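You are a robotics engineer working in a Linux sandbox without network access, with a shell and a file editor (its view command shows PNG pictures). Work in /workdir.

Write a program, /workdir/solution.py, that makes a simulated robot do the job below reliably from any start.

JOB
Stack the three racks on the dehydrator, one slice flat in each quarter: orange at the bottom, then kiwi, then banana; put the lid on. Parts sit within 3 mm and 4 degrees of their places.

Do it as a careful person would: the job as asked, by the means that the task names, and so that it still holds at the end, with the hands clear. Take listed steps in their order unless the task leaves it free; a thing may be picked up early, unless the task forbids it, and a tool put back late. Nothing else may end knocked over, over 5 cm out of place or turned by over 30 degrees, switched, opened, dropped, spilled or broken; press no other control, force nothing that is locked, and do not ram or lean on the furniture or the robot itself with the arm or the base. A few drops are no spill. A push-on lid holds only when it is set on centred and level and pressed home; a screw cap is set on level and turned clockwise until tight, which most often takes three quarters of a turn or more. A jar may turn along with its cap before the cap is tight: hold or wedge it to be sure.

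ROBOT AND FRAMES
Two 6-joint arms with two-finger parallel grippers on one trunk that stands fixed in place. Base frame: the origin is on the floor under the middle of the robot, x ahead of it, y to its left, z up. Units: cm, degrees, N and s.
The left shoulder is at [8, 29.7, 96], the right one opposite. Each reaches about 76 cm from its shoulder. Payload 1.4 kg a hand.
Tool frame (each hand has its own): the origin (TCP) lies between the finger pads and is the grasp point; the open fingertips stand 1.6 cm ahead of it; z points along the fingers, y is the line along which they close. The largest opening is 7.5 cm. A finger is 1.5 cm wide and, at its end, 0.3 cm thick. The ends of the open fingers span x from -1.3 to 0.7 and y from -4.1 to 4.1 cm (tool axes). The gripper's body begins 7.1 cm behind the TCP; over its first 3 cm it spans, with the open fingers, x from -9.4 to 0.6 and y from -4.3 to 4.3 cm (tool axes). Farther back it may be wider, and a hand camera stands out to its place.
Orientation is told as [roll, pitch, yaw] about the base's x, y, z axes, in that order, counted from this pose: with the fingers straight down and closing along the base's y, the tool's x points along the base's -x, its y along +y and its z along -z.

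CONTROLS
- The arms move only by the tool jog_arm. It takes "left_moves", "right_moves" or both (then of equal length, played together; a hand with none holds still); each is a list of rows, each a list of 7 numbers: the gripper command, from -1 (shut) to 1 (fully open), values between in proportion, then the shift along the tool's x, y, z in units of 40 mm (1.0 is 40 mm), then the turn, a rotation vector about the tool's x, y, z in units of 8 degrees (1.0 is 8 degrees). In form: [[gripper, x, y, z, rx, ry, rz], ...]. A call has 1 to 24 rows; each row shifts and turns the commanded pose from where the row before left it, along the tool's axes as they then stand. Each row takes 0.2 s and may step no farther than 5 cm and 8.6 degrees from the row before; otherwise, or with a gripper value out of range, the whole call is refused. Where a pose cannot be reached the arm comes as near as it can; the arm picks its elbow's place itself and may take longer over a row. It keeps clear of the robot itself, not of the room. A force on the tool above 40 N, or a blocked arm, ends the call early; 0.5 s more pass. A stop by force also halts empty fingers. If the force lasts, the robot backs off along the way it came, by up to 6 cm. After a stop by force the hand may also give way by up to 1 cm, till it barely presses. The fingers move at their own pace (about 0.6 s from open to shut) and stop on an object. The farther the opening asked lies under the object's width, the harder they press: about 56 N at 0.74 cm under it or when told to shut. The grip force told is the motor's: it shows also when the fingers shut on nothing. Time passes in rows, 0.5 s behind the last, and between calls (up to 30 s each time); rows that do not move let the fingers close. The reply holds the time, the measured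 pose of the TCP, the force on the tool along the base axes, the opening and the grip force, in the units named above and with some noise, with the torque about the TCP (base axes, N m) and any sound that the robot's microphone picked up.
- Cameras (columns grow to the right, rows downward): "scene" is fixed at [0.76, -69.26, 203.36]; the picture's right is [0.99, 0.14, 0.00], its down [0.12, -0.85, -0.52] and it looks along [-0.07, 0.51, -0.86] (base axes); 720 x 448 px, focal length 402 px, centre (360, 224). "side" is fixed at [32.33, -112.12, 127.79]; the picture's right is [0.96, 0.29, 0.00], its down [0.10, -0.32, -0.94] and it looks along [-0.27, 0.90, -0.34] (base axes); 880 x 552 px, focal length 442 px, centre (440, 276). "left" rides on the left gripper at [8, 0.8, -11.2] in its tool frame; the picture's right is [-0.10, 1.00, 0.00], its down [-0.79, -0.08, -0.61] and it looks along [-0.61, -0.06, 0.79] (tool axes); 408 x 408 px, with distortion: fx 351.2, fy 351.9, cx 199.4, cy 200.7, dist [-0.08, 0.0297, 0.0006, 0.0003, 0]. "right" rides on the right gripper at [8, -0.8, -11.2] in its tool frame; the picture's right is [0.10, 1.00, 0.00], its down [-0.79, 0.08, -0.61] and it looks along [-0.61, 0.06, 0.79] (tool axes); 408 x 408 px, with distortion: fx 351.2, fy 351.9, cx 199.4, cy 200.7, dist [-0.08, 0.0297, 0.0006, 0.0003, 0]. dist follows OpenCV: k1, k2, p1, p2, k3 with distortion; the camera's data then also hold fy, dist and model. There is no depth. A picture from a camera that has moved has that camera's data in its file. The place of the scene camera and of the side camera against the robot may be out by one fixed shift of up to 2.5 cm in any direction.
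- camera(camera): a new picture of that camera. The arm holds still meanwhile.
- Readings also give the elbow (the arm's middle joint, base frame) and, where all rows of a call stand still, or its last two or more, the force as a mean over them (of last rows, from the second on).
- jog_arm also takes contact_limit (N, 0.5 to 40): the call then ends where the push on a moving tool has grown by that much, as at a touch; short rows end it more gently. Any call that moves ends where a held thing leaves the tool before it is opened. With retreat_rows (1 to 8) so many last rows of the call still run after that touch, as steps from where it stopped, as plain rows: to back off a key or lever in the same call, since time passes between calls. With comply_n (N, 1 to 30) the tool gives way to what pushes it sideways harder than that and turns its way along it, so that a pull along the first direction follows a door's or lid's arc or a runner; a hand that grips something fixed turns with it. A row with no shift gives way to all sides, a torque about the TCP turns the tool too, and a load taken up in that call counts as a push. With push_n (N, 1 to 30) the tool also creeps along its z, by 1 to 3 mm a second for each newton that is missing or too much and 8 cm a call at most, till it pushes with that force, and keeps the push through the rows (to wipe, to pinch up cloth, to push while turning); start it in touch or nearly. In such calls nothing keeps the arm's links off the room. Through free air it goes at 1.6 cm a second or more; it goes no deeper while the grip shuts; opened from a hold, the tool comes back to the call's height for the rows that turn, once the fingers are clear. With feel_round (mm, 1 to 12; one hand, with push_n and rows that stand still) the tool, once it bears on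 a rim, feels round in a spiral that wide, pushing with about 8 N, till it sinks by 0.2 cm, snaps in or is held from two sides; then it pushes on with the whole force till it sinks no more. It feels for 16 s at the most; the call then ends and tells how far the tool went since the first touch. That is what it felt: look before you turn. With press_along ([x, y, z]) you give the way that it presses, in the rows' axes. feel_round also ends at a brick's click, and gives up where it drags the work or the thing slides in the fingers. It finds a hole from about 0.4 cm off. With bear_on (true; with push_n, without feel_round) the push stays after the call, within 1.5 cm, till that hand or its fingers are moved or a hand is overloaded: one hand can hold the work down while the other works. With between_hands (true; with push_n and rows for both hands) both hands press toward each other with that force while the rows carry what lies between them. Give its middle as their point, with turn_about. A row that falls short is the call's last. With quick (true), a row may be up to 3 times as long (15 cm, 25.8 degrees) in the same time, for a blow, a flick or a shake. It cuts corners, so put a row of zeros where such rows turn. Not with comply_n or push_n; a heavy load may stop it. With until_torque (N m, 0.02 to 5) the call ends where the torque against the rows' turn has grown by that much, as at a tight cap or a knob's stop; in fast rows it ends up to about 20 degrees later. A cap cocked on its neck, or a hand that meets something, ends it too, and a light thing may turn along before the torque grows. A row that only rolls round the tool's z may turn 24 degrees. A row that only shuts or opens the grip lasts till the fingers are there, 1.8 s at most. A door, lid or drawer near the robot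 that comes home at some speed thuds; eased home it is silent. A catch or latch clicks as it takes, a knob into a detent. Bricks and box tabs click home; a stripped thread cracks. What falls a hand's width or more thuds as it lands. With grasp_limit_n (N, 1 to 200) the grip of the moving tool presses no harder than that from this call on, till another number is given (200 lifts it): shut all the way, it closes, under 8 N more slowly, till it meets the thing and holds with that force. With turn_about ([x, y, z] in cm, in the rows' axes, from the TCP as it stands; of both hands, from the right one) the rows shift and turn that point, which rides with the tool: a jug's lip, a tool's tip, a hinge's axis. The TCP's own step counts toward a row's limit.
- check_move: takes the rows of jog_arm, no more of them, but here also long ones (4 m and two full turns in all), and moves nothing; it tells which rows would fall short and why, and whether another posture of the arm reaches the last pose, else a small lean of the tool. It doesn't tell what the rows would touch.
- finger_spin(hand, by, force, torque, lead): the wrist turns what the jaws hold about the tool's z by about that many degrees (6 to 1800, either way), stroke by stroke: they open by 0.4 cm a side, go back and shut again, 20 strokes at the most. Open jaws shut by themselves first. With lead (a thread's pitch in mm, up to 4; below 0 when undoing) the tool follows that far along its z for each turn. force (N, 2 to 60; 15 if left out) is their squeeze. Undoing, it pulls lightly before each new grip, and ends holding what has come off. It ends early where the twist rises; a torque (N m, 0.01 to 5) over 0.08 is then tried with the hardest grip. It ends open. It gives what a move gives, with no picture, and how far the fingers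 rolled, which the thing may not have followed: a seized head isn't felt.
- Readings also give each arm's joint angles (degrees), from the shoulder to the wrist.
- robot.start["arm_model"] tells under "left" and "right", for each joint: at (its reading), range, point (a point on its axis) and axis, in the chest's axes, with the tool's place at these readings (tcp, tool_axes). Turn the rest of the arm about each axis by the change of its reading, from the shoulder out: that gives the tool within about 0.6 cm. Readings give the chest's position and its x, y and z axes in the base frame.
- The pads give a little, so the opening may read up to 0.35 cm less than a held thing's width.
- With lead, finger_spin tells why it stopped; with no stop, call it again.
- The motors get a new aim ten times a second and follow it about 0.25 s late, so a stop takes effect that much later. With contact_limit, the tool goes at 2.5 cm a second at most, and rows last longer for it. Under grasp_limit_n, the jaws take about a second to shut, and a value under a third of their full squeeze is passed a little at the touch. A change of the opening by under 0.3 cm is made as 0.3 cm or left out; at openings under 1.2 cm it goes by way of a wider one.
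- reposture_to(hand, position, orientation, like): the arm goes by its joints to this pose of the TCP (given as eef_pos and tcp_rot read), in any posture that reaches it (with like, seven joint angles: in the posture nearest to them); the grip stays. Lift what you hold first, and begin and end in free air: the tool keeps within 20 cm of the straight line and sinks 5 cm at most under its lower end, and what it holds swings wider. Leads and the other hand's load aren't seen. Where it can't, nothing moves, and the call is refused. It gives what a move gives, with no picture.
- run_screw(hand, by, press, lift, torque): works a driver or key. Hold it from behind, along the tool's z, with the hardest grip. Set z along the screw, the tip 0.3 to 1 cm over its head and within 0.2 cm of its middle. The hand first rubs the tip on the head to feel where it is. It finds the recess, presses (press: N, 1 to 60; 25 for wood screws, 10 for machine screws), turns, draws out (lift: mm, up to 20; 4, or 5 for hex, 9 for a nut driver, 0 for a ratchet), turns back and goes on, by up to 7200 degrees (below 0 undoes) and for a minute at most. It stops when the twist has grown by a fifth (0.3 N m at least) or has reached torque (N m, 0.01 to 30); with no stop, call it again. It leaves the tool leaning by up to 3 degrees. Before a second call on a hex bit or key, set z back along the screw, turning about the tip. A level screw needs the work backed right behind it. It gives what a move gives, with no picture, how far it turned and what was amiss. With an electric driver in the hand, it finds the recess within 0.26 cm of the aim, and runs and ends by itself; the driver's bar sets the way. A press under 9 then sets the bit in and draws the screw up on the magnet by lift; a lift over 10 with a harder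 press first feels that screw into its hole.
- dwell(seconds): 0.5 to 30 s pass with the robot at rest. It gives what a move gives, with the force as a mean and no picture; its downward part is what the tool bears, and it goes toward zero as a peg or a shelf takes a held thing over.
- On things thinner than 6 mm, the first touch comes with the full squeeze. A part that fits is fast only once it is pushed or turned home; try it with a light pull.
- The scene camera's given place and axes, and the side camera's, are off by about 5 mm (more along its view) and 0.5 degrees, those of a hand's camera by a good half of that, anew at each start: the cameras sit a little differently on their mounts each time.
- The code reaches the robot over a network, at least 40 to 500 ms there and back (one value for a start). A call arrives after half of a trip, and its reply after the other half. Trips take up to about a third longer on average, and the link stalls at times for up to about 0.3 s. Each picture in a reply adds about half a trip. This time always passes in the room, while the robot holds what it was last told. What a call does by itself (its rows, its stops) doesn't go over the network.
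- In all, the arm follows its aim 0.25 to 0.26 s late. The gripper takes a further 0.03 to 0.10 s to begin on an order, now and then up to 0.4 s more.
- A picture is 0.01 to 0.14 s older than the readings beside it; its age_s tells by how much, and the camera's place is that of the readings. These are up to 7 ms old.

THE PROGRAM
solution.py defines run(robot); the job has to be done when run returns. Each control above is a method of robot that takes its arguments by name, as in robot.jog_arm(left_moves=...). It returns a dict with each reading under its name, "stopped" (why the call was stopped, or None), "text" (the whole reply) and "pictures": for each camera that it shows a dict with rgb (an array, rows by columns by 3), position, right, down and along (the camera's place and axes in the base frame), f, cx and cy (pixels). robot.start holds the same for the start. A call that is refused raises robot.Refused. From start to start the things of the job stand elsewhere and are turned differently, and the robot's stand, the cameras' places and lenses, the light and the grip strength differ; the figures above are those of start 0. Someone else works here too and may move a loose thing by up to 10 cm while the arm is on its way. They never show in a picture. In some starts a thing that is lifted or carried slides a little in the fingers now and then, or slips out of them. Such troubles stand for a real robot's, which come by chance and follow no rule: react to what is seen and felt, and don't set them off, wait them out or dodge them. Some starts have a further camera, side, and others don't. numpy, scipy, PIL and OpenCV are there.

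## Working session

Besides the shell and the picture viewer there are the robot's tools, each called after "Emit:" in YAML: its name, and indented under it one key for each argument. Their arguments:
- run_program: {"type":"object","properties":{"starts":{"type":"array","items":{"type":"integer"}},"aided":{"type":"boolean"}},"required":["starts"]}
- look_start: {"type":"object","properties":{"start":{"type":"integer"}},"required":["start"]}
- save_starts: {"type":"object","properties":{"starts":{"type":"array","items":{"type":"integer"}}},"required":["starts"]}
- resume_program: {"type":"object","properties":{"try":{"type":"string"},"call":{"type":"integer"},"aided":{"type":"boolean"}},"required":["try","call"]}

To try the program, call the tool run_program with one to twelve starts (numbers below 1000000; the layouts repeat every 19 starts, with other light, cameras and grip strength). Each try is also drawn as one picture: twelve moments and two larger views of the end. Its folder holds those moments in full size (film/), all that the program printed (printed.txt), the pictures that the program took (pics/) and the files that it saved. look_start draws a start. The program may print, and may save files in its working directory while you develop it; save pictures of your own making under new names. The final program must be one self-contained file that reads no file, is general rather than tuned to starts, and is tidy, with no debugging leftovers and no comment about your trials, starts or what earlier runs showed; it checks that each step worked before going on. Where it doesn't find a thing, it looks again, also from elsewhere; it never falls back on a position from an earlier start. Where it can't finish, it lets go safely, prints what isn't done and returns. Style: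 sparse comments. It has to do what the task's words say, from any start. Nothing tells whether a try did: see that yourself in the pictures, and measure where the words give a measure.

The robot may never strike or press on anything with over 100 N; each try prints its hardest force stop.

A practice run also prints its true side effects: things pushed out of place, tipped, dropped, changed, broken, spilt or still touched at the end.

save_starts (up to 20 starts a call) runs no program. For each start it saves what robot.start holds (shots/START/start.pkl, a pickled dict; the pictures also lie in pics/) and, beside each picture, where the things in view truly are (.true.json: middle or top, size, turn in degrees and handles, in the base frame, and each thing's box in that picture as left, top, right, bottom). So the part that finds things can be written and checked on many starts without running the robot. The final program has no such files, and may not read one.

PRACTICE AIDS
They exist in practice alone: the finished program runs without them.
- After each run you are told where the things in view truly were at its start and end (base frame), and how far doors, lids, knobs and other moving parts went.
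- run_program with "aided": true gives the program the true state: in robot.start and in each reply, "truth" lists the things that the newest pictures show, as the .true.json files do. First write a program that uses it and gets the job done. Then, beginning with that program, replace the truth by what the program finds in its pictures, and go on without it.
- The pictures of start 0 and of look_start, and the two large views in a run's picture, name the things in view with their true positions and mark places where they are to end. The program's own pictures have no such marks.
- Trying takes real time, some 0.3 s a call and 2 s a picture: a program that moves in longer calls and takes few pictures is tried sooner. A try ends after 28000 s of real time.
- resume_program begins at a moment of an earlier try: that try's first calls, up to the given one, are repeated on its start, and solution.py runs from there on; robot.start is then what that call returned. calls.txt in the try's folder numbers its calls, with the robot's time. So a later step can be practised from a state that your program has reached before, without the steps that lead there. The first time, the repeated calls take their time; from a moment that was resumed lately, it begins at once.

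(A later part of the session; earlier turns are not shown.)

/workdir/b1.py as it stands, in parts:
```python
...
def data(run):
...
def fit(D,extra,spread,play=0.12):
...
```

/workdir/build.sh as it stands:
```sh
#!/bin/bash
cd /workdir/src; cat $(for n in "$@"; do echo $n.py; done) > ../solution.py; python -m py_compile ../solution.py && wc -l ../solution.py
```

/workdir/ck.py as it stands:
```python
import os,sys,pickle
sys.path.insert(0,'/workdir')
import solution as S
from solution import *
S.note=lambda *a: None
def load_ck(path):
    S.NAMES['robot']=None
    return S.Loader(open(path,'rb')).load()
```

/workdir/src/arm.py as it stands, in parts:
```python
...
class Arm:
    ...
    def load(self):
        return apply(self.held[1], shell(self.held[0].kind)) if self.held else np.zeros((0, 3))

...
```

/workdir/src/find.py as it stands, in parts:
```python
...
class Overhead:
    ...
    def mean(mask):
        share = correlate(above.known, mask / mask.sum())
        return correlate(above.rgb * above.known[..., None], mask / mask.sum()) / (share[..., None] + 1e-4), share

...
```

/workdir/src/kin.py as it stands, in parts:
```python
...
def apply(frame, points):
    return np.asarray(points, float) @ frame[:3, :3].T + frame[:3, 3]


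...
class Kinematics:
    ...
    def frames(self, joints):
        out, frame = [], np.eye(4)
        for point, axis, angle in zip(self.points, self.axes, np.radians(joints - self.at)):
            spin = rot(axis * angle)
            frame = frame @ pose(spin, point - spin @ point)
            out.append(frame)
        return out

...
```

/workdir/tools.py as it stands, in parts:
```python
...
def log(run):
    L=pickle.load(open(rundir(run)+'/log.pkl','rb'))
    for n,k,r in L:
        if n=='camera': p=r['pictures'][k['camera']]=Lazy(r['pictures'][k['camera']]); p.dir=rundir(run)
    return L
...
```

```bash
cd /workdir && cat > b3.py <<'EOF'
from b1 import *
def tau(d):
    r=d['h'][3]; h=('left','right')[d['arm']]; F=np.array(r[h+'_ft_force']); M=np.array(r[h+'_ft_torque']); k=d['kin']
    return np.array([(f[:3,:3]@a)@(M+np.cross(d['read'][:3,3]-apply(f,p),F)/100) for f,p,a in zip(k.frames(d['q']),k.points,k.axes)])
for run in ((24,3),(24,10),(23,4),(24,14)):
    j,D=data(run); print(run,len(D))
    for d in D: d['tau']=tau(d)
    Tq=np.array([d['tau'] for d in D if d['arm']==0]); St=np.array([d['h'][1] for d in D if d['arm']==0]); Lg=np.array([d['h'][2] for d in D if d['arm']==0])
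    print(' tau',Tq.mean(0),Tq.std(0),'lag',Lg.mean(0),Lg.std(0)); print(' corr tau/state',np.array([np.corrcoef(Tq[:,k],St[:,k])[0,1] for k in range(6)]),'tau/lag',np.array([np.corrcoef(Tq[:,k],Lg[:,k])[0,1] for k in range(6)]),'lag/state',np.array([np.corrcoef(St[:,k],Lg[:,k])[0,1] for k in range(6)]))
    for name,f in (('none',lambda d:0*d['h'][1]),('state',lambda d:d['h'][1]),('lag',lambda d:d['h'][2]/Lg.std(0)),('tau',lambda d:d['tau']/Tq.std(0))):
        x,sd,R,l1=fit(D,lambda d:d['sway'][:,:6]*f(d)*(d['arm']==0),np.radians(.1),.05)
        print('  ',name,'%.0f'%l1,np.degrees(x[:6]),np.median(abs(R[:,:3]),axis=0)*15)
print(D[-1]['h'][3]['text'][:900])
EOF
python b3.py 2>&1 | tail -60 | cut -c1-220
```

```text
(24, 3) 57
 tau [ 0.01  0.08  0.03  0.01 -0.   -0.01] [0.32 0.4  0.55 0.46 0.1  0.05] lag [-0.18 -0.12  0.31 -0.46  0.01 -0.02] [0.14 0.4  0.66 0.51 0.32 0.37]
 corr tau/state [-0.04  0.02 -0.57  0.51 -0.01 -0.25] tau/lag [-0.14 -0.07 -0.06  0.31  0.   -0.21] lag/state [0.14 0.5  0.16 0.52 0.9  0.87]
   none -2312 [-0. -0. -0. -0. -0. -0.] [0.63 0.92 0.88]
   state -2401 [-0.11 -0.06  0.01 -0.01 -0.03 -0.04] [0.43 0.56 0.37]
   lag -2339 [-0.05 -0.08 -0.06 -0.04 -0.02 -0.02] [0.54 0.94 0.68]
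   tau -2316 [ 0.02  0.03 -0.11  0.07 -0.   -0.  ] [0.61 0.89 0.57]
(24, 10) 84
 tau [-0.01  0.08  0.01 -0.02  0.01  0.  ] [0.28 0.37 0.55 0.47 0.09 0.04] lag [ 0.01  0.04 -0.23  0.08 -0.05 -0.02] [0.12 0.51 1.29 1.12 0.24 0.33]
 corr tau/state [-0.03  0.29 -0.54  0.46 -0.18 -0.14] tau/lag [ 0.05 -0.18  0.13  0.07 -0.2  -0.14] lag/state [0.11 0.45 0.09 0.19 0.63 0.86]
   none -2345 [-0. -0. -0. -0. -0. -0.] [0.64 1.   0.99]
   state -2413 [-0.08 -0.07  0.01 -0.01 -0.01 -0.03] [0.6  0.8  0.64]
   lag -2356 [-0.02 -0.08 -0.21 -0.16 -0.   -0.02] [0.7  0.91 0.69]
   tau -2347 [ 0.01  0.01 -0.1   0.06  0.01 -0.01] [0.69 0.9  0.71]
(23, 4) 69
 tau [-0.01  0.1   0.12  0.09  0.    0.  ] [0.21 0.26 0.49 0.38 0.09 0.03] lag [-0.05  0.05 -0.07  0.05 -0.03 -0.07] [0.11 0.35 0.51 0.46 0.32 0.3 ]
 corr tau/state [-0.19  0.45 -0.74  0.66  0.32 -0.34] tau/lag [-0.27  0.2  -0.26  0.41  0.3  -0.3 ] lag/state [0.28 0.49 0.18 0.61 0.87 0.86]
   none -2885 [-0. -0. -0. -0. -0. -0.] [0.24 0.98 0.43]
   state -2972 [-0.07 -0.05 -0.01 -0.04  0.05  0.05] [0.28 0.28 0.23]
   lag -2912 [-0.02 -0.03 -0.04 -0.05  0.07  0.06] [0.28 0.6  0.33]
   tau -2896 [ 0.05 -0.   -0.05  0.03 -0.01 -0.01] [0.28 0.62 0.26]
(24, 14) 77
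 tau [ 0.04  0.08  0.05  0.01 -0.01  0.01] [0.24 0.38 0.53 0.45 0.08 0.04] lag [-0.07  0.24 -0.58  0.24  0.06  0.01] [0.11 0.46 0.91 0.68 0.27 0.26]
 corr tau/state [-0.    0.16 -0.64  0.48  0.03 -0.08] tau/lag [-0.    0.02 -0.    0.26  0.   -0.07] lag/state [-0.23  0.34  0.25  0.54  0.72  0.85]
   none -3120 [-0. -0. -0. -0. -0. -0.] [0.48 0.69 0.49]
   state -3131 [-0.03 -0.05  0.   -0.01 -0.   -0.01] [0.33 0.64 0.37]
   lag -3108 [ 0.01 -0.05 -0.09 -0.04 -0.01 -0.01] [0.47 0.62 0.41]
   tau -3109 [ 0.01 -0.   -0.05  0.02  0.   -0.01] [0.47 0.71 0.4 ]
time: 1102.5
left_eef_pos: [43.84, -9.04, 83.76]
left_tcp_rot: [-3.8, -32.6, -39.8]
left_ft_force: [0.0, 0.8, 0.0]
left_ft_torque: [0.0, 0.0, -0.02]
left_finger_gap: 5.51
left_grasp_force: 0.1
left_joint angles: [45.3, 46.4, 0.0, 75.7, 25.2, 89.1, 4.6]
left_elbow: [20.91, 15.01, 114.21]
right_eef_pos: [23.69, -50.49, 98.02]
right_tcp_rot: [0.6, -4.6, -46.7]
right_ft_force: [0.4, -1.0, -0.6]
right_ft_torque: [-0.02, -0.02, -0.05]
right_finger_gap: 7.45
right_grasp_force: 0.1
right_joint angles: [-49.3, 5.1, 0.0, 98.7, 71.7, 89.2, -2.5]
right_elbow: [8.79, -33.32, 122.28]
left joints allow a turn about the tool's z of: [120.0, -110.0]
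chest position: [0.01, -0.01, 95.99]
chest axes: [[1.0, 0.0, 0.0], [0.0, 1.0, 0.0], [0.0, 0.0, 1.0]]
```

```bash
cd /workdir && for s in 12 10; do grep -E -A3 "PULL" runs/024_start$s/notes.txt | grep -v " ck$" | cut -c1-200; done; echo; sed -n '/p49. MOVE/,/p60. TROUBLE/p' runs/024_start12/notes.txt | grep -v " ck$" | cut -c1-190
```

```text
[54 105 p24] PULL dehydrator [58.12  2.49 81.03] [-5.28  0.46  0.  ] 20.00
[59 112 p25] pulled [-2.35 -0.03  0.77] [7.6, 0.2, 0.3]
[62 115 p26] drawn [-0.35 -0.11  0.03]
[64 116 p27] PULL dehydrator [57.83  2.45 81.05] [-3.76  0.53  0.  ] 20.00
[70 124 p28] pulled [-1.65  0.11  0.29] [6.4, -1.3, 0.2]
[73 127 p29] drawn [-0.04  0.01  0.02]
[57 131 p25] PULL dehydrator [55.21  7.79 80.91] [-3.84  1.06  0.  ] 12.00
[63 141 p26] pulled [-1.83  0.45 -0.03] [5.5, -1.7, 0.6]
[66 144 p27] drawn [-0.    0.08  0.17]
[68 146 p28] PULL dehydrator [55.23  7.89 81.11] [-3.67  1.74  0.  ] 4.00
[74 156 p29] pulled [-1.51  0.81 -0.19] [7.5, -2.2, 1.3]
[77 159 p30] drawn [-0.04 -0.06  0.17]
[79 161 p31] PULL dehydrator [55.2   7.82 81.31] [-3.67  1.74  0.  ] 4.00
[85 171 p32] pulled [-1.51  0.79 -0.16] [6.0, -3.2, 0.7]
[88 174 p33] drawn [0.02 0.02 0.06]

[214 333 p49] MOVE orange left 1.08 lean 40 [52.32 -1.95 83.56] to [61.07 -2.54 83.53] True
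[216 339 p50] unseen orange
[219 344 p51] seen orange [-0.3  1.4 -0.5 -0.1  0.1 -0. ] err[ 5. -4.  2.] t0
[222 348 p51] at grasp [ 0.5 -0.5 -0.1  0.1 -0.1  0.2] lag [-0.6 -0.6  0.3  0.2 -0.2  0.2] F [-1.5, 0.6, -0.1]
[224 351 p51] grip 5.90 5.26 3.20
[227 354 p52] load 0.92 34 [ 0.6 -0.2  0.2 -0.1 -0.1 -0. ] err[ 4. -6.  6.] t0
[227 354 p52] rack 1.00 192 [ 0.2  0.3  1.8 -0.4  0.2 -0. ]
[234 362 p52] at put [ 2.  -0.   0.4 -0.2  0.4 -0.2] F [2.2, -1.3, -1.3] T[60.7, -2.0, 83.0] 69 t0
[237 364 p53] laid [2.03 2.98 0.  ] true (array([4.37, 4.53]), 0, 0.4)
[237 364 p53] MOVE orange right 3.66 lean 40 [61.29 -2.29 83.45] to [ 57.81 -24.24  75.32] False
[242 383 p54] seen orange [-0.6  1.7  0.8  0.1 -0.1  0.3] err[ 7. -3.  4.] t0
[250 392 p54] at grasp [ 2.3  0.4 -0.6 -0.1  0.3  0.2] lag [13.4  0.1 -0.6  0.2  2.8  1.7] F [0.1, 2.2, 5.7]
[252 395 p54] grip 5.94 4.94 43.10
[253 396 p54] STOP stopped in row 1 (right hand): the held thing left the tool; the commanded pose is now the measured one
[256 398 p54] TROUBLE the orange could not be lifted
[259 400 p54] lost orange [61.12 -2.71 84.88]
[263 404 p55] MOVE orange left 1.74 lean 40 [61.7  -2.3  83.55] to [52.56 -1.88 83.55] True
[268 421 p56] seen orange [ 3.5 -2.9 -1.9  0.1  0.7 -0. ] err[11. -8.  2.] t0
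[277 431 p56] at grasp [-1.5  0.  -0.7  0.1 -0.3  0. ] lag [-0.2 -2.2 -3.  -0.   0.2 -0.3] F [2.9, -1.5, -0.4]
[279 433 p56] grip 5.95 5.38 1.20
[282 437 p57] load none err[ 9. -5.  6.] t0
[282 437 p57] rack 1.00 359 [-0.5 -1.3  0.5 -0.1  0.1  0.1]
[290 446 p57] at put [ 1.4 -0.5  0.6  0.2  0.1  0.2] F [0.8, -0.3, 2.1] T[52.0, -1.4, 82.8] 6 t0
[293 448 p58] laid [1.82 1.03 0.25] true (array([ 4.23, -4.28]), 0, 0.4)
[293 448 p58] MOVE orange left 1.47 lean 36 [52.76 -1.78 83.69] to [61.88  6.29 83.67] True
[295 453 p59] seen orange [ 6.2 -2.3 -4.  -0.2  0.7  0. ] err[14. -6. -0.] t0
[300 459 p59] at grasp [-0.8 -0.2 -1.  -0.  -0.1 -0.1] lag [ 0.4 -1.4 -1.6  0.2  0.1  0.2] F [1.1, -1.0, -1.1]
[302 462 p59] STOP stopped in row 2 (left hand): the held thing left the tool; the commanded pose is now the measured one
[302 462 p59] grip 5.95 5.07 0.10
[307 467 p59] TROUBLE the fingers missed the orange
[308 467 p59] MOVE orange left -0.31 lean 36 [52.76 -1.76 83.67] to [61.88  6.3  83.65] True
[310 471 p60] seen orange [15.3 -8.3 -9.6 -0.3  0.1  0. ] err[ 22. -12.  -6.] t0
[313 476 p60] at grasp [ 0.6 -0.4  0.1  0.2  0.1  0.2] lag [-0.5 -0.8  0.6  0.2 -0.1  0.1] F [-1.4, 1.0, 0.7]
[315 478 p60] grip 5.97 5.07 0.00
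[320 483 p60] TROUBLE the fingers missed the orange
```

```bash
cd /workdir && cat > g2.py <<'EOF'
import sys,glob,pickle,numpy as np
np.set_printoptions(precision=2,suppress=True,linewidth=200)
rows=[]
for run in sys.argv[1:]:
  for d in sorted(glob.glob('runs/%03d_start*'%int(run))):
    L=pickle.load(open(d+'/log.pkl','rb'))
    for i,(n,k,r) in enumerate(L):
        if n=='jog_arm' and k.get('grasp_limit_n',200)<10:
            h='left' if 'left_moves' in k else 'right'; g=lambda x:(x[h+'_finger_gap'],x[h+'_grasp_force'])
            nx=[l[2] for l in L[i+1:i+5] if l[0]=='jog_arm'][:2]
            rows.append((round((k[h+'_moves'][0][0]+1)*3.75,2),d[5:],i,round(r['time']-L[i-1][2]['time'],1),g(L[i-1][2])[0],g(r),*map(g,nx),'left' if 'left the' in str(r['stopped'])+str(nx[0]['stopped']) else ''))
for ask in sorted({r[0] for r in rows}):
    R=[r for r in rows if r[0]==ask]; print('ask',ask,len(R),'gap',np.percentile([r[5][0] for r in R],[5,25,50,75,95]),'force',np.percentile([r[5][1] for r in R],[5,25,50,75,95]),'dt',np.percentile([r[3] for r in R],[5,50,95]))
    med=np.median([r[5][0] for r in R])
    for r in R:
        if r[5][0]<med-.12 or r[5][1]>6: print('   ',*r[1:])
EOF
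python g2.py 23 24 2>&1 | tail -50 | cut -c1-200; cat g1.py | head -30; for f in 10 11 12 13; do echo "-- exp$f"; cat src/exp$f.py; done | head -120
```

```text
ask 2.83 31 gap [2.81 2.88 3.01 3.04 3.08] force [0.7 1.1 1.6 3.  3.5] dt [1.2  1.5  1.85]
    023_start13 280 1.3 3.6 (2.86, 2.6) (2.86, 3.1) (2.86, 2.6) 
    023_start15 279 2.0 3.59 (2.81, 3.1) (2.81, 3.1) (2.81, 2.7) left
    023_start15 317 1.5 3.59 (2.86, 3.6) (2.86, 2.7) (2.86, 3.2) 
    024_start0 301 1.9 3.58 (2.82, 3.1) (2.82, 2.6) (2.82, 2.7) left
    024_start14 639 1.3 3.59 (2.86, 3.2) (2.86, 2.8) (2.86, 2.7) 
    024_start7 354 1.7 3.6 (2.82, 10.4) (2.73, 5.1) (2.73, 5.0) left
    024_start7 376 1.8 3.63 (2.85, 3.1) (2.85, 3.4) (2.85, 2.8) left
    024_start7 433 1.6 3.6 (2.79, 3.3) (2.79, 3.4) (2.79, 3.7) left
ask 4.0 58 gap [3.96 4.17 4.32 4.34 4.36] force [0.37 0.7  0.9  1.38 2.43] dt [1.2  1.5  2.23]
    023_start15 178 2.1 4.86 (4.06, 2.9) (4.06, 2.9) (4.06, 2.5) 
    023_start15 215 1.5 4.89 (4.13, 2.3) (4.13, 1.9) (4.13, 2.2) 
    023_start15 231 1.7 4.94 (4.16, 1.3) (4.16, 1.2) (4.16, 1.6) 
    023_start16 175 1.8 4.9 (4.1, 1.2) (4.1, 1.6) (4.1, 1.3) 
    023_start16 193 1.4 4.9 (4.14, 1.6) (4.14, 1.7) (4.14, 1.4) 
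    023_start16 229 2.0 4.98 (4.03, 2.6) (4.03, 2.0) (4.03, 1.8) left
    024_start10 440 2.4 4.88 (4.16, 1.4) (4.16, 1.1) (4.16, 1.1) 
    024_start10 483 1.9 4.98 (3.96, 2.4) (3.96, 2.2) (3.96, 1.8) left
    024_start10 616 2.2 4.95 (3.89, 2.2) (3.93, 3.2) (3.93, 2.5) left
    024_start10 646 2.2 4.95 (3.89, 2.4) (3.89, 3.1) (3.89, 2.7) left
    024_start10 682 2.9 4.95 (3.99, 0.4) (3.99, 0.9) (3.99, 0.8) left
    024_start10 709 2.1 4.88 (3.93, 1.0) (3.93, 1.4) (3.93, 1.4) left
    024_start14 298 1.7 4.89 (4.08, 1.4) (4.08, 1.8) (4.08, 2.0) 
    024_start14 390 1.8 4.89 (4.08, 1.6) (4.08, 1.8) (4.08, 1.9) 
    024_start4 246 1.4 4.93 (4.18, 1.6) (4.18, 2.1) (4.18, 2.2) 
    024_start6 393 1.2 4.88 (4.14, 2.0) (4.14, 1.9) (4.14, 1.9) 
    024_start7 237 1.2 4.93 (4.19, 2.9) (4.15, 2.2) (4.15, 2.1) 
ask 5.05 126 gap [5.07 5.27 5.31 5.34 5.38] force [0.3  1.5  2.1  3.27 4.2 ] dt [1.2 1.4 1.7]
    023_start12 108 1.3 5.92 (5.06, 6.5) (5.07, 6.9) (5.07, 6.7) 
    023_start13 92 1.2 5.94 (5.1, 8.0) (5.12, 21.2) (5.09, 16.2) left
    023_start6 200 1.2 5.96 (5.11, 7.3) (5.11, 8.6) (5.11, 7.8) 
    024_start10 237 1.7 5.97 (5.12, 6.2) (5.02, 0.0) (5.02, 0.1) left
    024_start12 252 1.8 5.94 (4.94, 43.1) (5.01, 0.0) (5.01, 0.1) left
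    024_start12 302 2.3 5.95 (5.07, 0.1) (5.07, 0.1) (5.07, 0.0) left
    024_start12 315 1.3 5.97 (5.07, 0.0) (5.07, 0.1) (5.07, 0.1) 
    024_start12 336 1.3 5.97 (4.97, 0.1) (4.97, 0.1) (4.97, 0.2) 
    024_start12 352 1.4 5.97 (5.07, 0.0) (5.07, 0.0) (5.07, 0.0) 
    024_start12 392 1.2 5.95 (5.07, 0.1) (5.07, 0.0) (5.07, 0.1) 
    024_start12 440 1.4 5.93 (4.91, 0.1) (4.91, 0.1) (4.91, 0.1) 
    024_start14 234 1.5 5.97 (5.1, 8.3) (5.1, 7.6) (5.1, 8.1) 
from tools import *
for s in map(int,sys.argv[2:]):
    L=log((int(sys.argv[1]),s)); print('==',s); cur=None
    for i,(n,k,r) in enumerate(L):
        if n!='jog_arm': continue
        h='left' if 'left_moves' in k else 'right'; g=(k[h+'_moves'][-1][0]+1)*3.75
        if abs(g-3.65)<.03: cur=[str(i)+h[0]]; t=r['time']
        if cur is not None:
            cur.append('%.2f/%.1f'%(r[h+'_finger_gap'],r[h+'_grasp_force'])+('!' if r['stopped'] else '')+('(%.1fs)'%(r['time']-t) if len(cur)==2 else ''))
            if g>3.8: print(*cur); cur=None
-- exp10

def EXP(job):
    job.survey(); checkpoint(job)
    def g(o, rows=2, **k):
        arm.opening = o
        s = arm.send([arm.aim] * rows, **k)
        return '%.2f/%.1f%s' % (arm.gap, arm.reply[arm.hand + '_grasp_force'], '!' if s else '')
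    plans = {BANANA: ((3.27, 2.95), (3.2, 2.88), (3.14, 2.82), (3.65, 2.92)), KIWI: ((4.5, 4.18), (4.4, 4.08)), ORANGE: ((5.6, 5.28), (5.5, 5.18))}
    for fruit, ways in plans.items():
      for (pre, ask), part in zip(ways, sorted(job.all(fruit), key=lambda p: -p.centre[1])):
        arm = job.nearer_arm(part.centre)
        m = Planner(job).merits(arm, part, part) - abs(LEANS - 12)[:, None] / 30
        i, j = np.unravel_index(m.argmax(), m.shape); yaw, lean = YAWS[j], LEANS[i]
        try: job.approach(arm, part, backed(grasp_on(fruit, part.frame, yaw, lean), 6), fruit.width + 1.1)
        except Trouble as t: note('TROUBLE', t); continue
        goal = grasp_on(fruit, part.likely, yaw, lean)
        job.reach(arm, backed(goal, 1.8), 0.2); job.reach(arm, goal, 0.12, step=0.6)
        out = []
        for n in range(6 if fruit is BANANA else 3):
            a = g(pre, 1); b = g(ask, 2); out.append(a[:4] + '>' + b)
            if n == 0:
                s = arm.move(shifted(goal, 6 * UP), shifted(goal, 2 * UP), step=3, rest=1)
                out.append('up%s%s' % ('!' if s else '', truth_near(part.frame, fruit)['centre'][2]))
                arm.move(shifted(goal, 0.1 * UP), step=0.8, rest=1)
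            g(fruit.width + 0.8, 1)
        note('GRIP', fruit.name[0], arm.hand[0], pre, ask, *out)
        arm.move(backed(goal, 4))
-- exp11

def EXP(job):
    out = []
    for arm in job.arms:
      sgn = 1 if arm is job.left else -1
      job.go(arm, job.station(arm, -30 * sgn, 36, 22, 5))
      for lean, aside, z in ((0, 0, 76.2), (12, 0, 76.2), (24, 0, 76.2), (12, 40, 76.2), (12, -40, 76.2), (12, -70, 76.2), (12, 0, 84), (12, 0, 92), (12, 0, 100), (30, 25, 92)):
        for y in (-20, -10, 0, 10, 20):
          for x in (10, 14, 17, 20, 23, 26):
            p = np.array([x, y * sgn, z]); goal = tool_pose(p, heading(p - arm.kin.foot) + aside * sgn, lean)
            q = np.array([32, y * sgn * 0.8 + 6 * sgn, z + 2]); via = tool_pose(q, heading(q - arm.kin.foot), lean)
            if arm.kin.margin(goal) < 0: continue
            path = [arm.aim, via, goal]
            rows = [[1, *(s[:3] / 4).tolist(), *(np.degrees(s[3:]) / 8).tolist()] for s in (twist_between(a, b) for a, b in zip(path, path[1:]))]
            r = arm.robot.check_move(**{arm.hand + '_moves': rows})
            out.append((arm.hand, lean, aside, z, x, y, arm.kin.margin(via), arm.kin.margin(goal), goal, {k: v for k, v in r.items() if k not in ('truth', 'pictures')}))
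    pickle.dump(out, open('cm.pkl', 'wb'))
-- exp12

def EXP(job):
    job.survey(); checkpoint(job)
    rng = np.random.default_rng(1)
    def g(o, n=1):
        arm.opening = o
        s = arm.send([arm.aim] * n)
        return '%.2f/%.1f%s' % (arm.gap, arm.reply[arm.hand + '_grasp_force'], '!' if s else '')
    for fruit, depths in ((BANANA, (0.25, 0.3, 0.35)), (KIWI, (0.25, 0.35)), (ORANGE, (0.25, 0.35))):
      for depth, part in zip(depths, sorted(job.all(fruit), key=lambda p: -p.centre[1])):
        arm = job.nearer_arm(part.centre + [0, 6, 0])
        m = Planner(job).merits(arm, part, part) - abs(LEANS - 12)[:, None] / 30
        i, j = np.unravel_index(m.argmax(), m.shape); yaw, lean = YAWS[j], LEANS[i]
        try: job.approach(arm, part, backed(grasp_on(fruit, part.frame, yaw, lean), 6), fruit.width + 1.1)
        except Trouble as t: note('TROUBLE', t); continue
        goal = grasp_on(fruit, part.likely, yaw, lean)
        job.reach(arm, backed(goal, 1.8), 0.2); job.reach(arm, goal, 0.12, step=0.6)
        out = []; land = fruit.width - depth
        for n in range(10 if fruit is BANANA else 5):
            g(land + 0.75); a = g(land + 0.3); b = g(land + 0.09, 2); c = g(land + 0.09); out.append(a[:4] + '>' + b + ('>' + c if c[:4] != b[:4] else c[4:]))
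            if n == 0:
                s = arm.move(shifted(goal, 8 * UP), shifted(goal, 2 * UP), step=3.3, rest=1)
                out.append('up%s%s' % ('!' if s else '', truth_near(part.frame, fruit)['centre'][2]))
                arm.move(shifted(goal, 0.1 * UP), step=0.8, rest=1)
            g(fruit.width + 0.6)
            arm.opening = fruit.width + 1.1; arm.move(goal @ pose(None, [0, rng.uniform(-.25, .25), 0]), rest=1)
        note('GRIP', fruit.name[0], depth, arm.hand[0], lean, *out)
        arm.move(backed(goal, 4))
-- exp13

def EXP(job):
    arm = job.left
    def g(o, f=None, n=2):
        arm.opening = o
        s = arm.send([arm.aim] * n, **({'grasp_limit_n': f} if f else {}))
        return '%.2f' % arm.gap
    for f in (200, 1):
        for seq in ((3.65, 3.45, 3.15), (3.65, 3.4, 3.1), (3.65, 3.35, 3.05), (3.65, 3.55, 3.5, 3.48, 3.46, 3.25, 3.2, 3.18, 3.16), (3.65, 3.1), (3.65, 3.17)):
            out = []
            for n in range(7):
                g(4.4, 200); out.append('>'.join([g(seq[0])] + [g(o, f) for o in seq[1:]]))
            note(f, seq, '\n   ', *out)
```

```bash
cd /workdir && wc -l src/*.py && cat mk.sh && cat src/job.py
```

```text
   249 src/arm.py
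   100 src/dbg.py
    26 src/exp1.py
    27 src/exp10.py
    17 src/exp11.py
    28 src/exp12.py
    13 src/exp13.py
    46 src/exp2.py
    54 src/exp3.py
    11 src/exp4.py
     9 src/exp5.py
    17 src/exp6.py
    37 src/exp7.py
    49 src/exp8.py
    29 src/exp9.py
    47 src/exp_common.py
    87 src/find.py
   392 src/job.py
    74 src/job0.py
   158 src/kin.py
    42 src/models.py
   263 src/parts.py
   129 src/plan.py
   120 src/room.py
   204 src/see.py
   297 src/table.py
  2525 total
#!/bin/bash
cd /workdir; ./build.sh kin see models parts find arm room table plan job dbg "$@"


# ---------------------------------------------------------------- handling the parts

class Job(Table):
    SEATS = {Base: 0.87, Rack: 3.3}

    def __init__(self, robot):
        super().__init__(robot)
        self.bays, self.base_leeway, self.tolerance = [], 3.6, None

    # -- picking up

    def glimpse(self, part, view):
        """Whether a picture shows a part; what it shows is taken in."""
        before = part.sighting
        if isinstance(part.kind, Fruit):
            self.notice_slices(view, part.centre, 12, keep=part)
            fit = self.over_stack(part.centre) and self.sight(self.top, view)
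            if fit:
                self.learn(self.top, fit)
        else:
            fit = self.sight(part, view, 11)
            if fit:
                self.update(part, fit)
        return part.sighting is not before

    def revisit(self, part, arm):
        """Looks for a part from farther off, and forgets it if it is not there."""
        for away, turned in ((22, 0), (28, 25), (20, -25)):
            self.face(arm, part.centre, away, turned=turned)
            if self.glimpse(part, arm.look()):
                return True
        self.forget(part)
        self.hints.append((part.kind, part.centre))
        return False

    def forget(self, part):
        self.calibration.release(part)
        self.loose = [place for place in self.loose if place is not part]

    def approach(self, arm, part, hover, opening):
        """Goes to a pose near a part and makes sure that the part is still where it was."""
        planned, arm.opening = part.frame.copy(), opening
        self.go(arm, hover)
        if not self.glimpse(part, arm.look()):
            note("unseen", part.kind.name)
            if not self.revisit(part, arm):
                raise Trouble(f"the {part.kind.name} is gone from its place")
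            arm.opening = opening
            self.go(arm, hover)
        far, angle = distance(planned, part.frame)
        if far > 1.0 or angle > 6:
            raise Trouble(f"the {part.kind.name} lies elsewhere")

    def take(self, arm, part, yaw, lean):
        kind = part.kind
        self.approach(arm, part, backed(grasp_on(kind, part.frame, yaw, lean), 6), kind.width + kind.spare)
        frame = part.likely
        goal = grasp_on(kind, frame, yaw, lean)
        self.mishaps.append(goal)
        note("seen", kind.name, twist_between(part.frame, part.seen), check(part.seen, kind))
        self.reach(arm, backed(goal, 1.8), 0.2)
        self.reach(arm, goal, 0.12, step=0.6)
        note("at grasp", twist_between(arm.tool, goal), "lag", arm.lag, "F", arm.reply[f"{arm.hand}_ft_force"])
        # Jaws that start to shut from close by meet the part gently.
        first = arm.grip(kind.width + kind.ease, Arm.UNLIMITED)
        arm.grip(kind.width - kind.bite, kind.squeeze)
        note("grip", first, arm.gap, arm.reply[f"{arm.hand}_grasp_force"])
        held = inv(arm.tool) @ frame @ pose(turn(yaw if isinstance(kind, Fruit) else 0))
        held[1, 3] -= apply(held, kind.hold * UP)[1]
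        arm.held = part, held
        if not arm.holds():
            arm.held = None
            arm.grip(max(kind.width, arm.gap) + kind.spare)
            arm.move(backed(goal, 4))
            raise Trouble(f"the fingers missed the {kind.name}")
        if not isinstance(kind, Fruit) and part.height == kind.origin and tilt(part.frame) < 3:
            self.bays.append(Place(kind, part.frame))
        self.forget(part)
        if arm.move(shifted(goal, 1.5 * UP), step=0.8) and (not arm.holds() or arm.move(shifted(goal, 1.5 * UP))):
            raise Trouble(f"the {kind.name} could not be lifted")
        self.mishaps.pop()

    def reach(self, arm, goal, within, step=1.5):
        if arm.move(goal, step=step, rest=1):
            raise Trouble(f"the {arm.hand} arm was stopped")
        arm.settle(goal, within)

    # -- putting down

    def measure_load(self, arm, view):
        """Finds how the part now sits in the fingers."""
        part, held = arm.held
        if not arm.holds():
            raise Trouble(f"the {part.kind.name} slipped out")
        guess = arm.tool @ held
        if isinstance(part.kind, Fruit):
            fit = part.kind.measure(view, guess, arm.gap)
        else:
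            fit = part.kind.measure(view, guess)
            fit = fit and fit.turned_toward(heading(guess[:3, 0]), part.kind.period)
        note("load", *((fit.share, fit.count, twist_between(guess, fit.frame)) if fit else ("none",)), check(fit.frame if fit else guess, part.kind))
        if fit and distance(guess, fit.frame)[0] < 2:
            seen = arm.mount @ fit.local
            if isinstance(part.kind, Fruit):
                # A slice's distance from the camera is less sure than its bearing.
                ray = seen[:3, 3] - arm.mount[:3, 3]
                ray /= np.linalg.norm(ray)
                seen = shifted(seen, -0.5 * ray * np.clip((seen - held)[:3, 3] @ ray, -0.3, 0.3))
                if distance(seen, held)[1] < 5:
                    seen[:3, :3] = held[:3, :3]
            arm.held = part, seen

    def put_yaw(self, arm, target):
        room, held = self.room(), inv(arm.held[1])
        yaws = range(0, 360, 5 if isinstance(target.kind, Fruit) else 90)
        worth, yaw = max((merit(room, arm, target.frame @ pose(turn(yaw)) @ held, target.opening, target.hover), yaw) for yaw in yaws)
        if not np.isfinite(worth):
            raise Trouble(f"the {target.kind.name} cannot be put down as it is held")
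        return pose(turn(yaw))

    def put(self, arm, target):
        part, spin = arm.held[0], self.put_yaw(arm, target)
        self.go(arm, shifted(target.frame @ spin @ inv(arm.held[1]), target.hover * UP))
        view = arm.look()
        self.measure_load(arm, view)
        frame = target.frame
        if isinstance(part.kind, Fruit):
            if target.support is self.top:
                view.hide_slice(part.kind, arm.tool @ arm.held[1])
                fit = self.sight(self.top, view, 11)
                note("rack", *((fit.share, fit.count, twist_between(self.top.frame, fit.frame)) if fit else ("none",)))
                if fit:
                    before = self.top.frame
                    self.learn(self.top, fit)
                    if distance(before, self.top.frame)[0] > 1:
                        raise Trouble("the dehydrator stands elsewhere")
                    frame = levelled(self.top.seen @ target.local)
            self.lay(arm, frame @ spin @ inv(arm.held[1]), target)
        else:
            self.seat(arm, frame @ spin @ inv(arm.held[1]), target)
        return part

    def let_go(self, arm, target):
        part, held = arm.held
        part.height, part.sighting, part.in_rack = target.place().height, None, None
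        part.put(pose(None, (arm.tool @ held)[:3, 3]) if isinstance(part.kind, Fruit) else arm.tool @ held)
        self.loose.append(part)
        arm.held = None
        arm.grip(target.opening)
        arm.move(shifted(arm.tool, (target.hover + 0.5) * UP), step=1.5, rest=1)

    def lay(self, arm, goal, target):
        arm.settle(shifted(goal, target.hover * UP), 0.3)
        self.reach(arm, shifted(goal, 0.7 * UP), 0.15)
        self.reach(arm, shifted(goal, 0.12 * UP), 0.1, step=0.4)
        note("at put", twist_between(arm.tool, goal), "F", arm.reply[f"{arm.hand}_ft_force"], told_near(arm.tool @ arm.held[1], target.kind))
        self.let_go(arm, target)

    def seat(self, arm, goal, target):
        self.reach(arm, shifted(goal, 1.3 * UP), 0.12)
        for limit in (6, 12, 18):
            if not arm.move(shifted(goal, 0.2 * UP), step=0.25, rest=1, contact_limit=limit):
                break
        if target.exact and arm.tool[2, 3] < goal[2, 3] + 0.45:
            arm.settle(shifted(goal, 0.2 * UP), 0.08)
        note("lower", twist_between(goal, arm.tool), arm.tool[2, 3] - goal[2, 3], "F", arm.reply[f"{arm.hand}_ft_force"])
        arm.move(shifted(goal, -(0.1 if target.exact else 0.4) * UP), step=0.2, rest=1, contact_limit=6)
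        note("lower", twist_between(goal, arm.tool), arm.tool[2, 3] - goal[2, 3], "F", arm.reply[f"{arm.hand}_ft_force"])
        self.measure_load(arm, arm.look())
        if target.exact and not self.sits(arm.tool @ arm.held[1], target.frame):
            raise Trouble(f"the {target.kind.name} did not go down")
        self.let_go(arm, target)

    def carry(self, move):
        note("MOVE", move.part.kind.name, move.arm.hand, move.merit, "lean", move.lean, move.part.centre, "to", move.target.centre, move.target.exact)
        self.take(move.arm, move.part, move.yaw, move.lean)
        self.put(move.arm, move.target)

    def recover(self):
        """Frees the hands after a step that failed."""
        for arm in self.arms:
            if arm.held and arm.holds():
                part = arm.held[0]
                try:
                    arm.move(shifted(arm.tool, 2 * UP))
                    self.put(arm, Target(part.kind, part, np.eye(4), exact=False))
                except Trouble:
                    if arm.holds():
                        arm.move(pose(arm.tool[:3, :3], [*arm.tool[:2, 3], self.height + 1.5]), step=0.5, contact_limit=8)
            if arm.held:
                note("lost", arm.held[0].kind.name, arm.tool[:3, 3])
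                self.hints.append((arm.held[0].kind, (arm.tool @ arm.held[1])[:3, 3]))
                arm.held = None
                arm.grip(min(arm.gap + 1.5, Arm.OPEN))
            if self.room().clearance(arm, arm.tool) < 2:
                arm.move(shifted(arm.tool, 3 * UP))

    def persist(self, step, tries):
        """Repeats a step until it says that its work is done."""
        for _ in range(tries):
            try:
                if step():
                    return
            except Trouble as trouble:
                note("TROUBLE", trouble)
                self.recover()
        raise Trouble("too many tries failed")

    def account_for(self, kind, count, least):
        """Looks where parts were lost while some of a kind are missing, and everywhere if too few are left."""
        points = {tuple(np.round(point[:2] / 5)): point for lost, point in self.hints if lost is kind}
        self.hints = [hint for hint in self.hints if hint[0] is not kind]
        for point in reversed(points.values()):
            point = np.array([*point[:2], self.top.centre[2] if self.over_stack(point) else self.height + 1])
            for away, turned in ((26, 0), (32, 30), (26, -30)):
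                if len(self.all(kind)) < count:
                    arm = self.nearer_arm(point)
                    self.face(arm, point, away, turned=turned)
                    view = arm.look()
                    if isinstance(kind, Fruit):
                        self.notice_slices(view, point, 18)
                    else:
                        self.gather(kind, [view])
        self.search(kind, least)
        if len(self.all(kind)) < least:
            raise Trouble(f"no {kind.name} was found")

    # -- the racks and the lid

    def draw_closer(self, pull):
        arm, part, planned = pull.arm, pull.part, pull.part.centre.copy()
        note("PULL", part.kind.name, part.centre, (pull.end - pull.start)[:3, 3], tilt(pose(pull.start[:3, :3] @ FINGERS_DOWN)))
        self.approach(arm, part, shifted(backed(pull.start, 3), 3 * UP), CLAW)
        start, end = (shifted(tool, part.likely[:3, 3] - planned) for tool in (pull.start, pull.end))
        way = (end - start)[:3, 3] * [1, 1, 0] / apart(start[:3, 3], end[:3, 3])
        if part.kind is not Lid:
            self.reach(arm, shifted(start, 2.2 * UP), 0.3)
            self.reach(arm, start, 0.2)
            arm.move(end, step=0.8, rest=1, contact_limit=20)
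        else:
            press = pose(rot([0, math.radians(4), 0]), [1.9, 0, 0.3])
            self.reach(arm, shifted(start, 0.5 * UP), 0.2)
            arm.move(start, start @ press, end @ press, step=0.5, rest=1)
        note("pulled", arm.tool[:3, 3] - start[:3, 3], arm.reply[f"{arm.hand}_ft_force"])
        self.calibration.release(part)
        part.sighting, part.frame = None, shifted(part.frame, (arm.tool - start)[:3, 3] * [0.9, 0.9, 0])
        free = shifted(arm.tool, -0.6 * way * (part.kind is not Lid))
        arm.move(free, shifted(free, 3.5 * UP), step=1.5)
        self.revisit(part, arm)
        note("drawn", part.centre - planned)

    def inward(self, point, easy, least, most):
        """The shift that brings a point within `easy` of the nearer arm."""
        foot = self.nearer_arm(point).kin.foot
        return turn(heading(foot - point))[:, 0] * np.clip(apart(foot, point) - easy, least, most)

    def fetch_base(self):
        """Draws the dehydrator a little closer if its far quarters are hard to reach. True if it tried."""
        shifts = [self.inward(point, 58.5, 0, self.base_leeway) for point in apply(self.top.frame, Rack.quarters)]
        length, before = np.linalg.norm(shifts, axis=1).max(), self.top.centre.copy()
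        pull = length > 1.4 and Planner(self).pull(self.top, turn(heading(sum(shifts)))[:, 0] * length)
        if pull:
            self.base_leeway -= 1
            self.draw_closer(pull)
            self.base_leeway = max(self.base_leeway - apart(before, self.top.centre), 0)
        return bool(pull)

    def sits(self, frame, seat):
        """Whether a part in this pose has sunk into its seat all round."""
        rim = apply(inv(seat) @ frame, circle(HALF, 0, 4))
        note("sits", rim.mean(axis=0), rim[:, 2], told_near(frame, Rack), told_near(self.stack[0].frame, Base))
        return rim[:, 2].max() < 0.45 and np.linalg.norm(rim.mean(axis=0)) < 0.7

    def toward_axis(self):
        """A small shift from the middle of the top rack that keeps the stack plumb over the dehydrator."""
        offset = apply(inv(self.top.frame), self.stack[0].centre) * [1, 1, 0]
        return np.clip(offset, -0.1, 0.1) * (np.linalg.norm(offset) < 0.6)

    def check_top(self):
        fit = self.inspect(self.top, self.left)
        if not fit:
            raise Trouble(f"the {self.top.kind.name} on top cannot be seen")
        self.learn(self.top, fit)

    def add(self, kind):
        """One step toward the next rack or the lid. True once it sits on the stack."""
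        self.account_for(kind, 4 - len(self.stack) if kind is Rack else 1, 1)
        if not any(self.over_stack(part.centre, 14) for part in self.all(kind)):
            self.check_top()
            if self.top.kind is Base and self.fetch_base():
                return False
        rise = self.SEATS[self.top.kind] + kind.origin - Rack.origin
        seat, planner = Target(kind, self.top, pose(None, rise * UP + self.toward_axis())), Planner(self)
        parts = sorted(self.all(kind), key=lambda part: apart(self.left.kin.foot, part.centre))
        for part in parts:
            if self.over_stack(part.centre, 14):
                if not self.revisit(part, self.left):
                    return False
                if self.sits(part.seen, self.top.seen @ seat.local):
                    self.loose = [place for place in self.loose if not self.over_stack(place.centre)]
                    self.stack.append(part)
                    return True
                parts = [part]
                break
        stops = [Target(kind, bay, pose(None, UP * (kind.origin - bay.height)), exact=False) for bay in self.bays]
        if self.tray and kind is Lid:
            play = np.maximum(self.tray.kind.half - HALF - 2, 0)
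            stops += [Target(kind, self.tray, pose(None, [*share * play, kind.origin + Tray.floor]), exact=False) for share in (-1, 0, 1)]
        if self.over_stack(parts[0].centre, 14):
            move = planner.relay(parts[0], stops, [seat]) or planner.move(parts[0], seat)
        else:
            move = best(planner.move(part, seat) for part in parts)
            if not move and kind is Lid:
                move = planner.relay(parts[0], stops, [seat])
        if move:
            self.carry(move)
            if move.target is not seat:
                self.revisit(move.part, self.nearer_arm(move.part.centre))
            return False
        pull = best(planner.pull(part, self.inward(part.centre, 56 if kind is Rack else 62, 5.5, 17.5)) for part in parts)
        if not pull:
            raise Trouble(f"the {kind.name} is out of reach")
        self.draw_closer(pull)
        return False

    # -- the slices

    def tray_stops(self, fruit, part, planner):
        """Free spots on the tray that lie well for both arms."""
        if not self.tray:
            return []
        spans = [np.arange(-half, half, 1.0) for half in self.tray.kind.half - fruit.radius - 1.6]
        spots = np.array([[x, y, Tray.floor + fruit.origin] for x in spans[0] for y in spans[1]])
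        points = apply(self.tray.frame, spots)
        cost = sum(np.maximum(np.linalg.norm((points - arm.kin.foot)[:, :2], axis=1) - easy, 0) ** 2
                   for arm, easy in ((self.left, 45), (self.right, 56)))
        stops = []
        for index in np.argsort(cost):
            if (len(stops) < 4 and all(apart(points[index], stop.centre) > 3 for stop in stops)
                    and all(apart(points[index], other.centre) > fruit.radius + other.kind.radius + 1.5 for other in self.slices())):
                stops.append(Target(fruit, self.tray, pose(None, spots[index]), exact=False))
        return stops

    def fill(self, fruit):
        """One step toward a full top rack. True once each quarter has its slice."""
        middles = Rack.quarters + fruit.origin * UP + self.toward_axis() / 2
        quarters = [Target(fruit, self.top, pose(None, middle)) for middle in middles]

        def lying_in(quarter):
            return [part for part in self.all(fruit) if np.linalg.norm(part.centre - quarter.centre) < self.tolerance]

        if all(map(lying_in, quarters)):
            self.check_top()
            note("FINAL", *[(part.centre - quarter.centre) * 10 for quarter in quarters for part in self.all(fruit) if apart(part.centre, quarter.centre) < 2])
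            if all(map(lying_in, quarters)):
                return True
        self.account_for(fruit, 4, 1 + sum(bool(lying_in(quarter)) for quarter in quarters))
        planner = Planner(self)
        empty = [quarter for quarter in quarters if not lying_in(quarter)]
        laid = [part for quarter in quarters for part in lying_in(quarter)]
        parts = [part for part in self.all(fruit) if part not in laid]
        strays = [part for part in parts if self.over_stack(part.centre)]
        if strays:
            self.tolerance = min(self.tolerance + 0.02, 0.3)
            move = best(planner.move(part, quarter) for part in strays for quarter in empty)
        else:
            moves = [[planner.move(part, quarter) for quarter in empty] for part in parts]
            scores = np.array([[move.merit if move else -5 for move in row] for row in moves]).reshape(len(parts), len(empty))
            move = best(moves[i][j] for i, j in zip(*optimize.linear_sum_assignment(-scores)))
        if not move or move.merit < 3:
            relays = [planner.relay(part, self.tray_stops(fruit, part, planner), empty) for part in strays or parts]
            move = best([move, *(relay._replace(merit=relay.merit - 1) for relay in relays if relay)])
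        move = move or best(planner.move(part, quarter) for part in laid for quarter in empty)
        if not move:
            raise Trouble(f"no {fruit.name} slice can be brought to its quarter")
        self.carry(move)
        view = move.arm.look()
        if not self.glimpse(move.part, view):
            note("unseen after put")
            self.revisit(move.part, move.arm)
        note("laid", (move.part.centre - move.target.centre) * 10, "true", true_offset(move.part.frame, fruit))
        return False

    def do(self):
        self.survey()
        for fruit in FRUITS:
            self.persist(lambda: self.add(Rack), 10)
            self.tolerance = 0.18
            self.persist(lambda: self.fill(fruit), 20)
        self.persist(lambda: self.add(Lid), 10)
```

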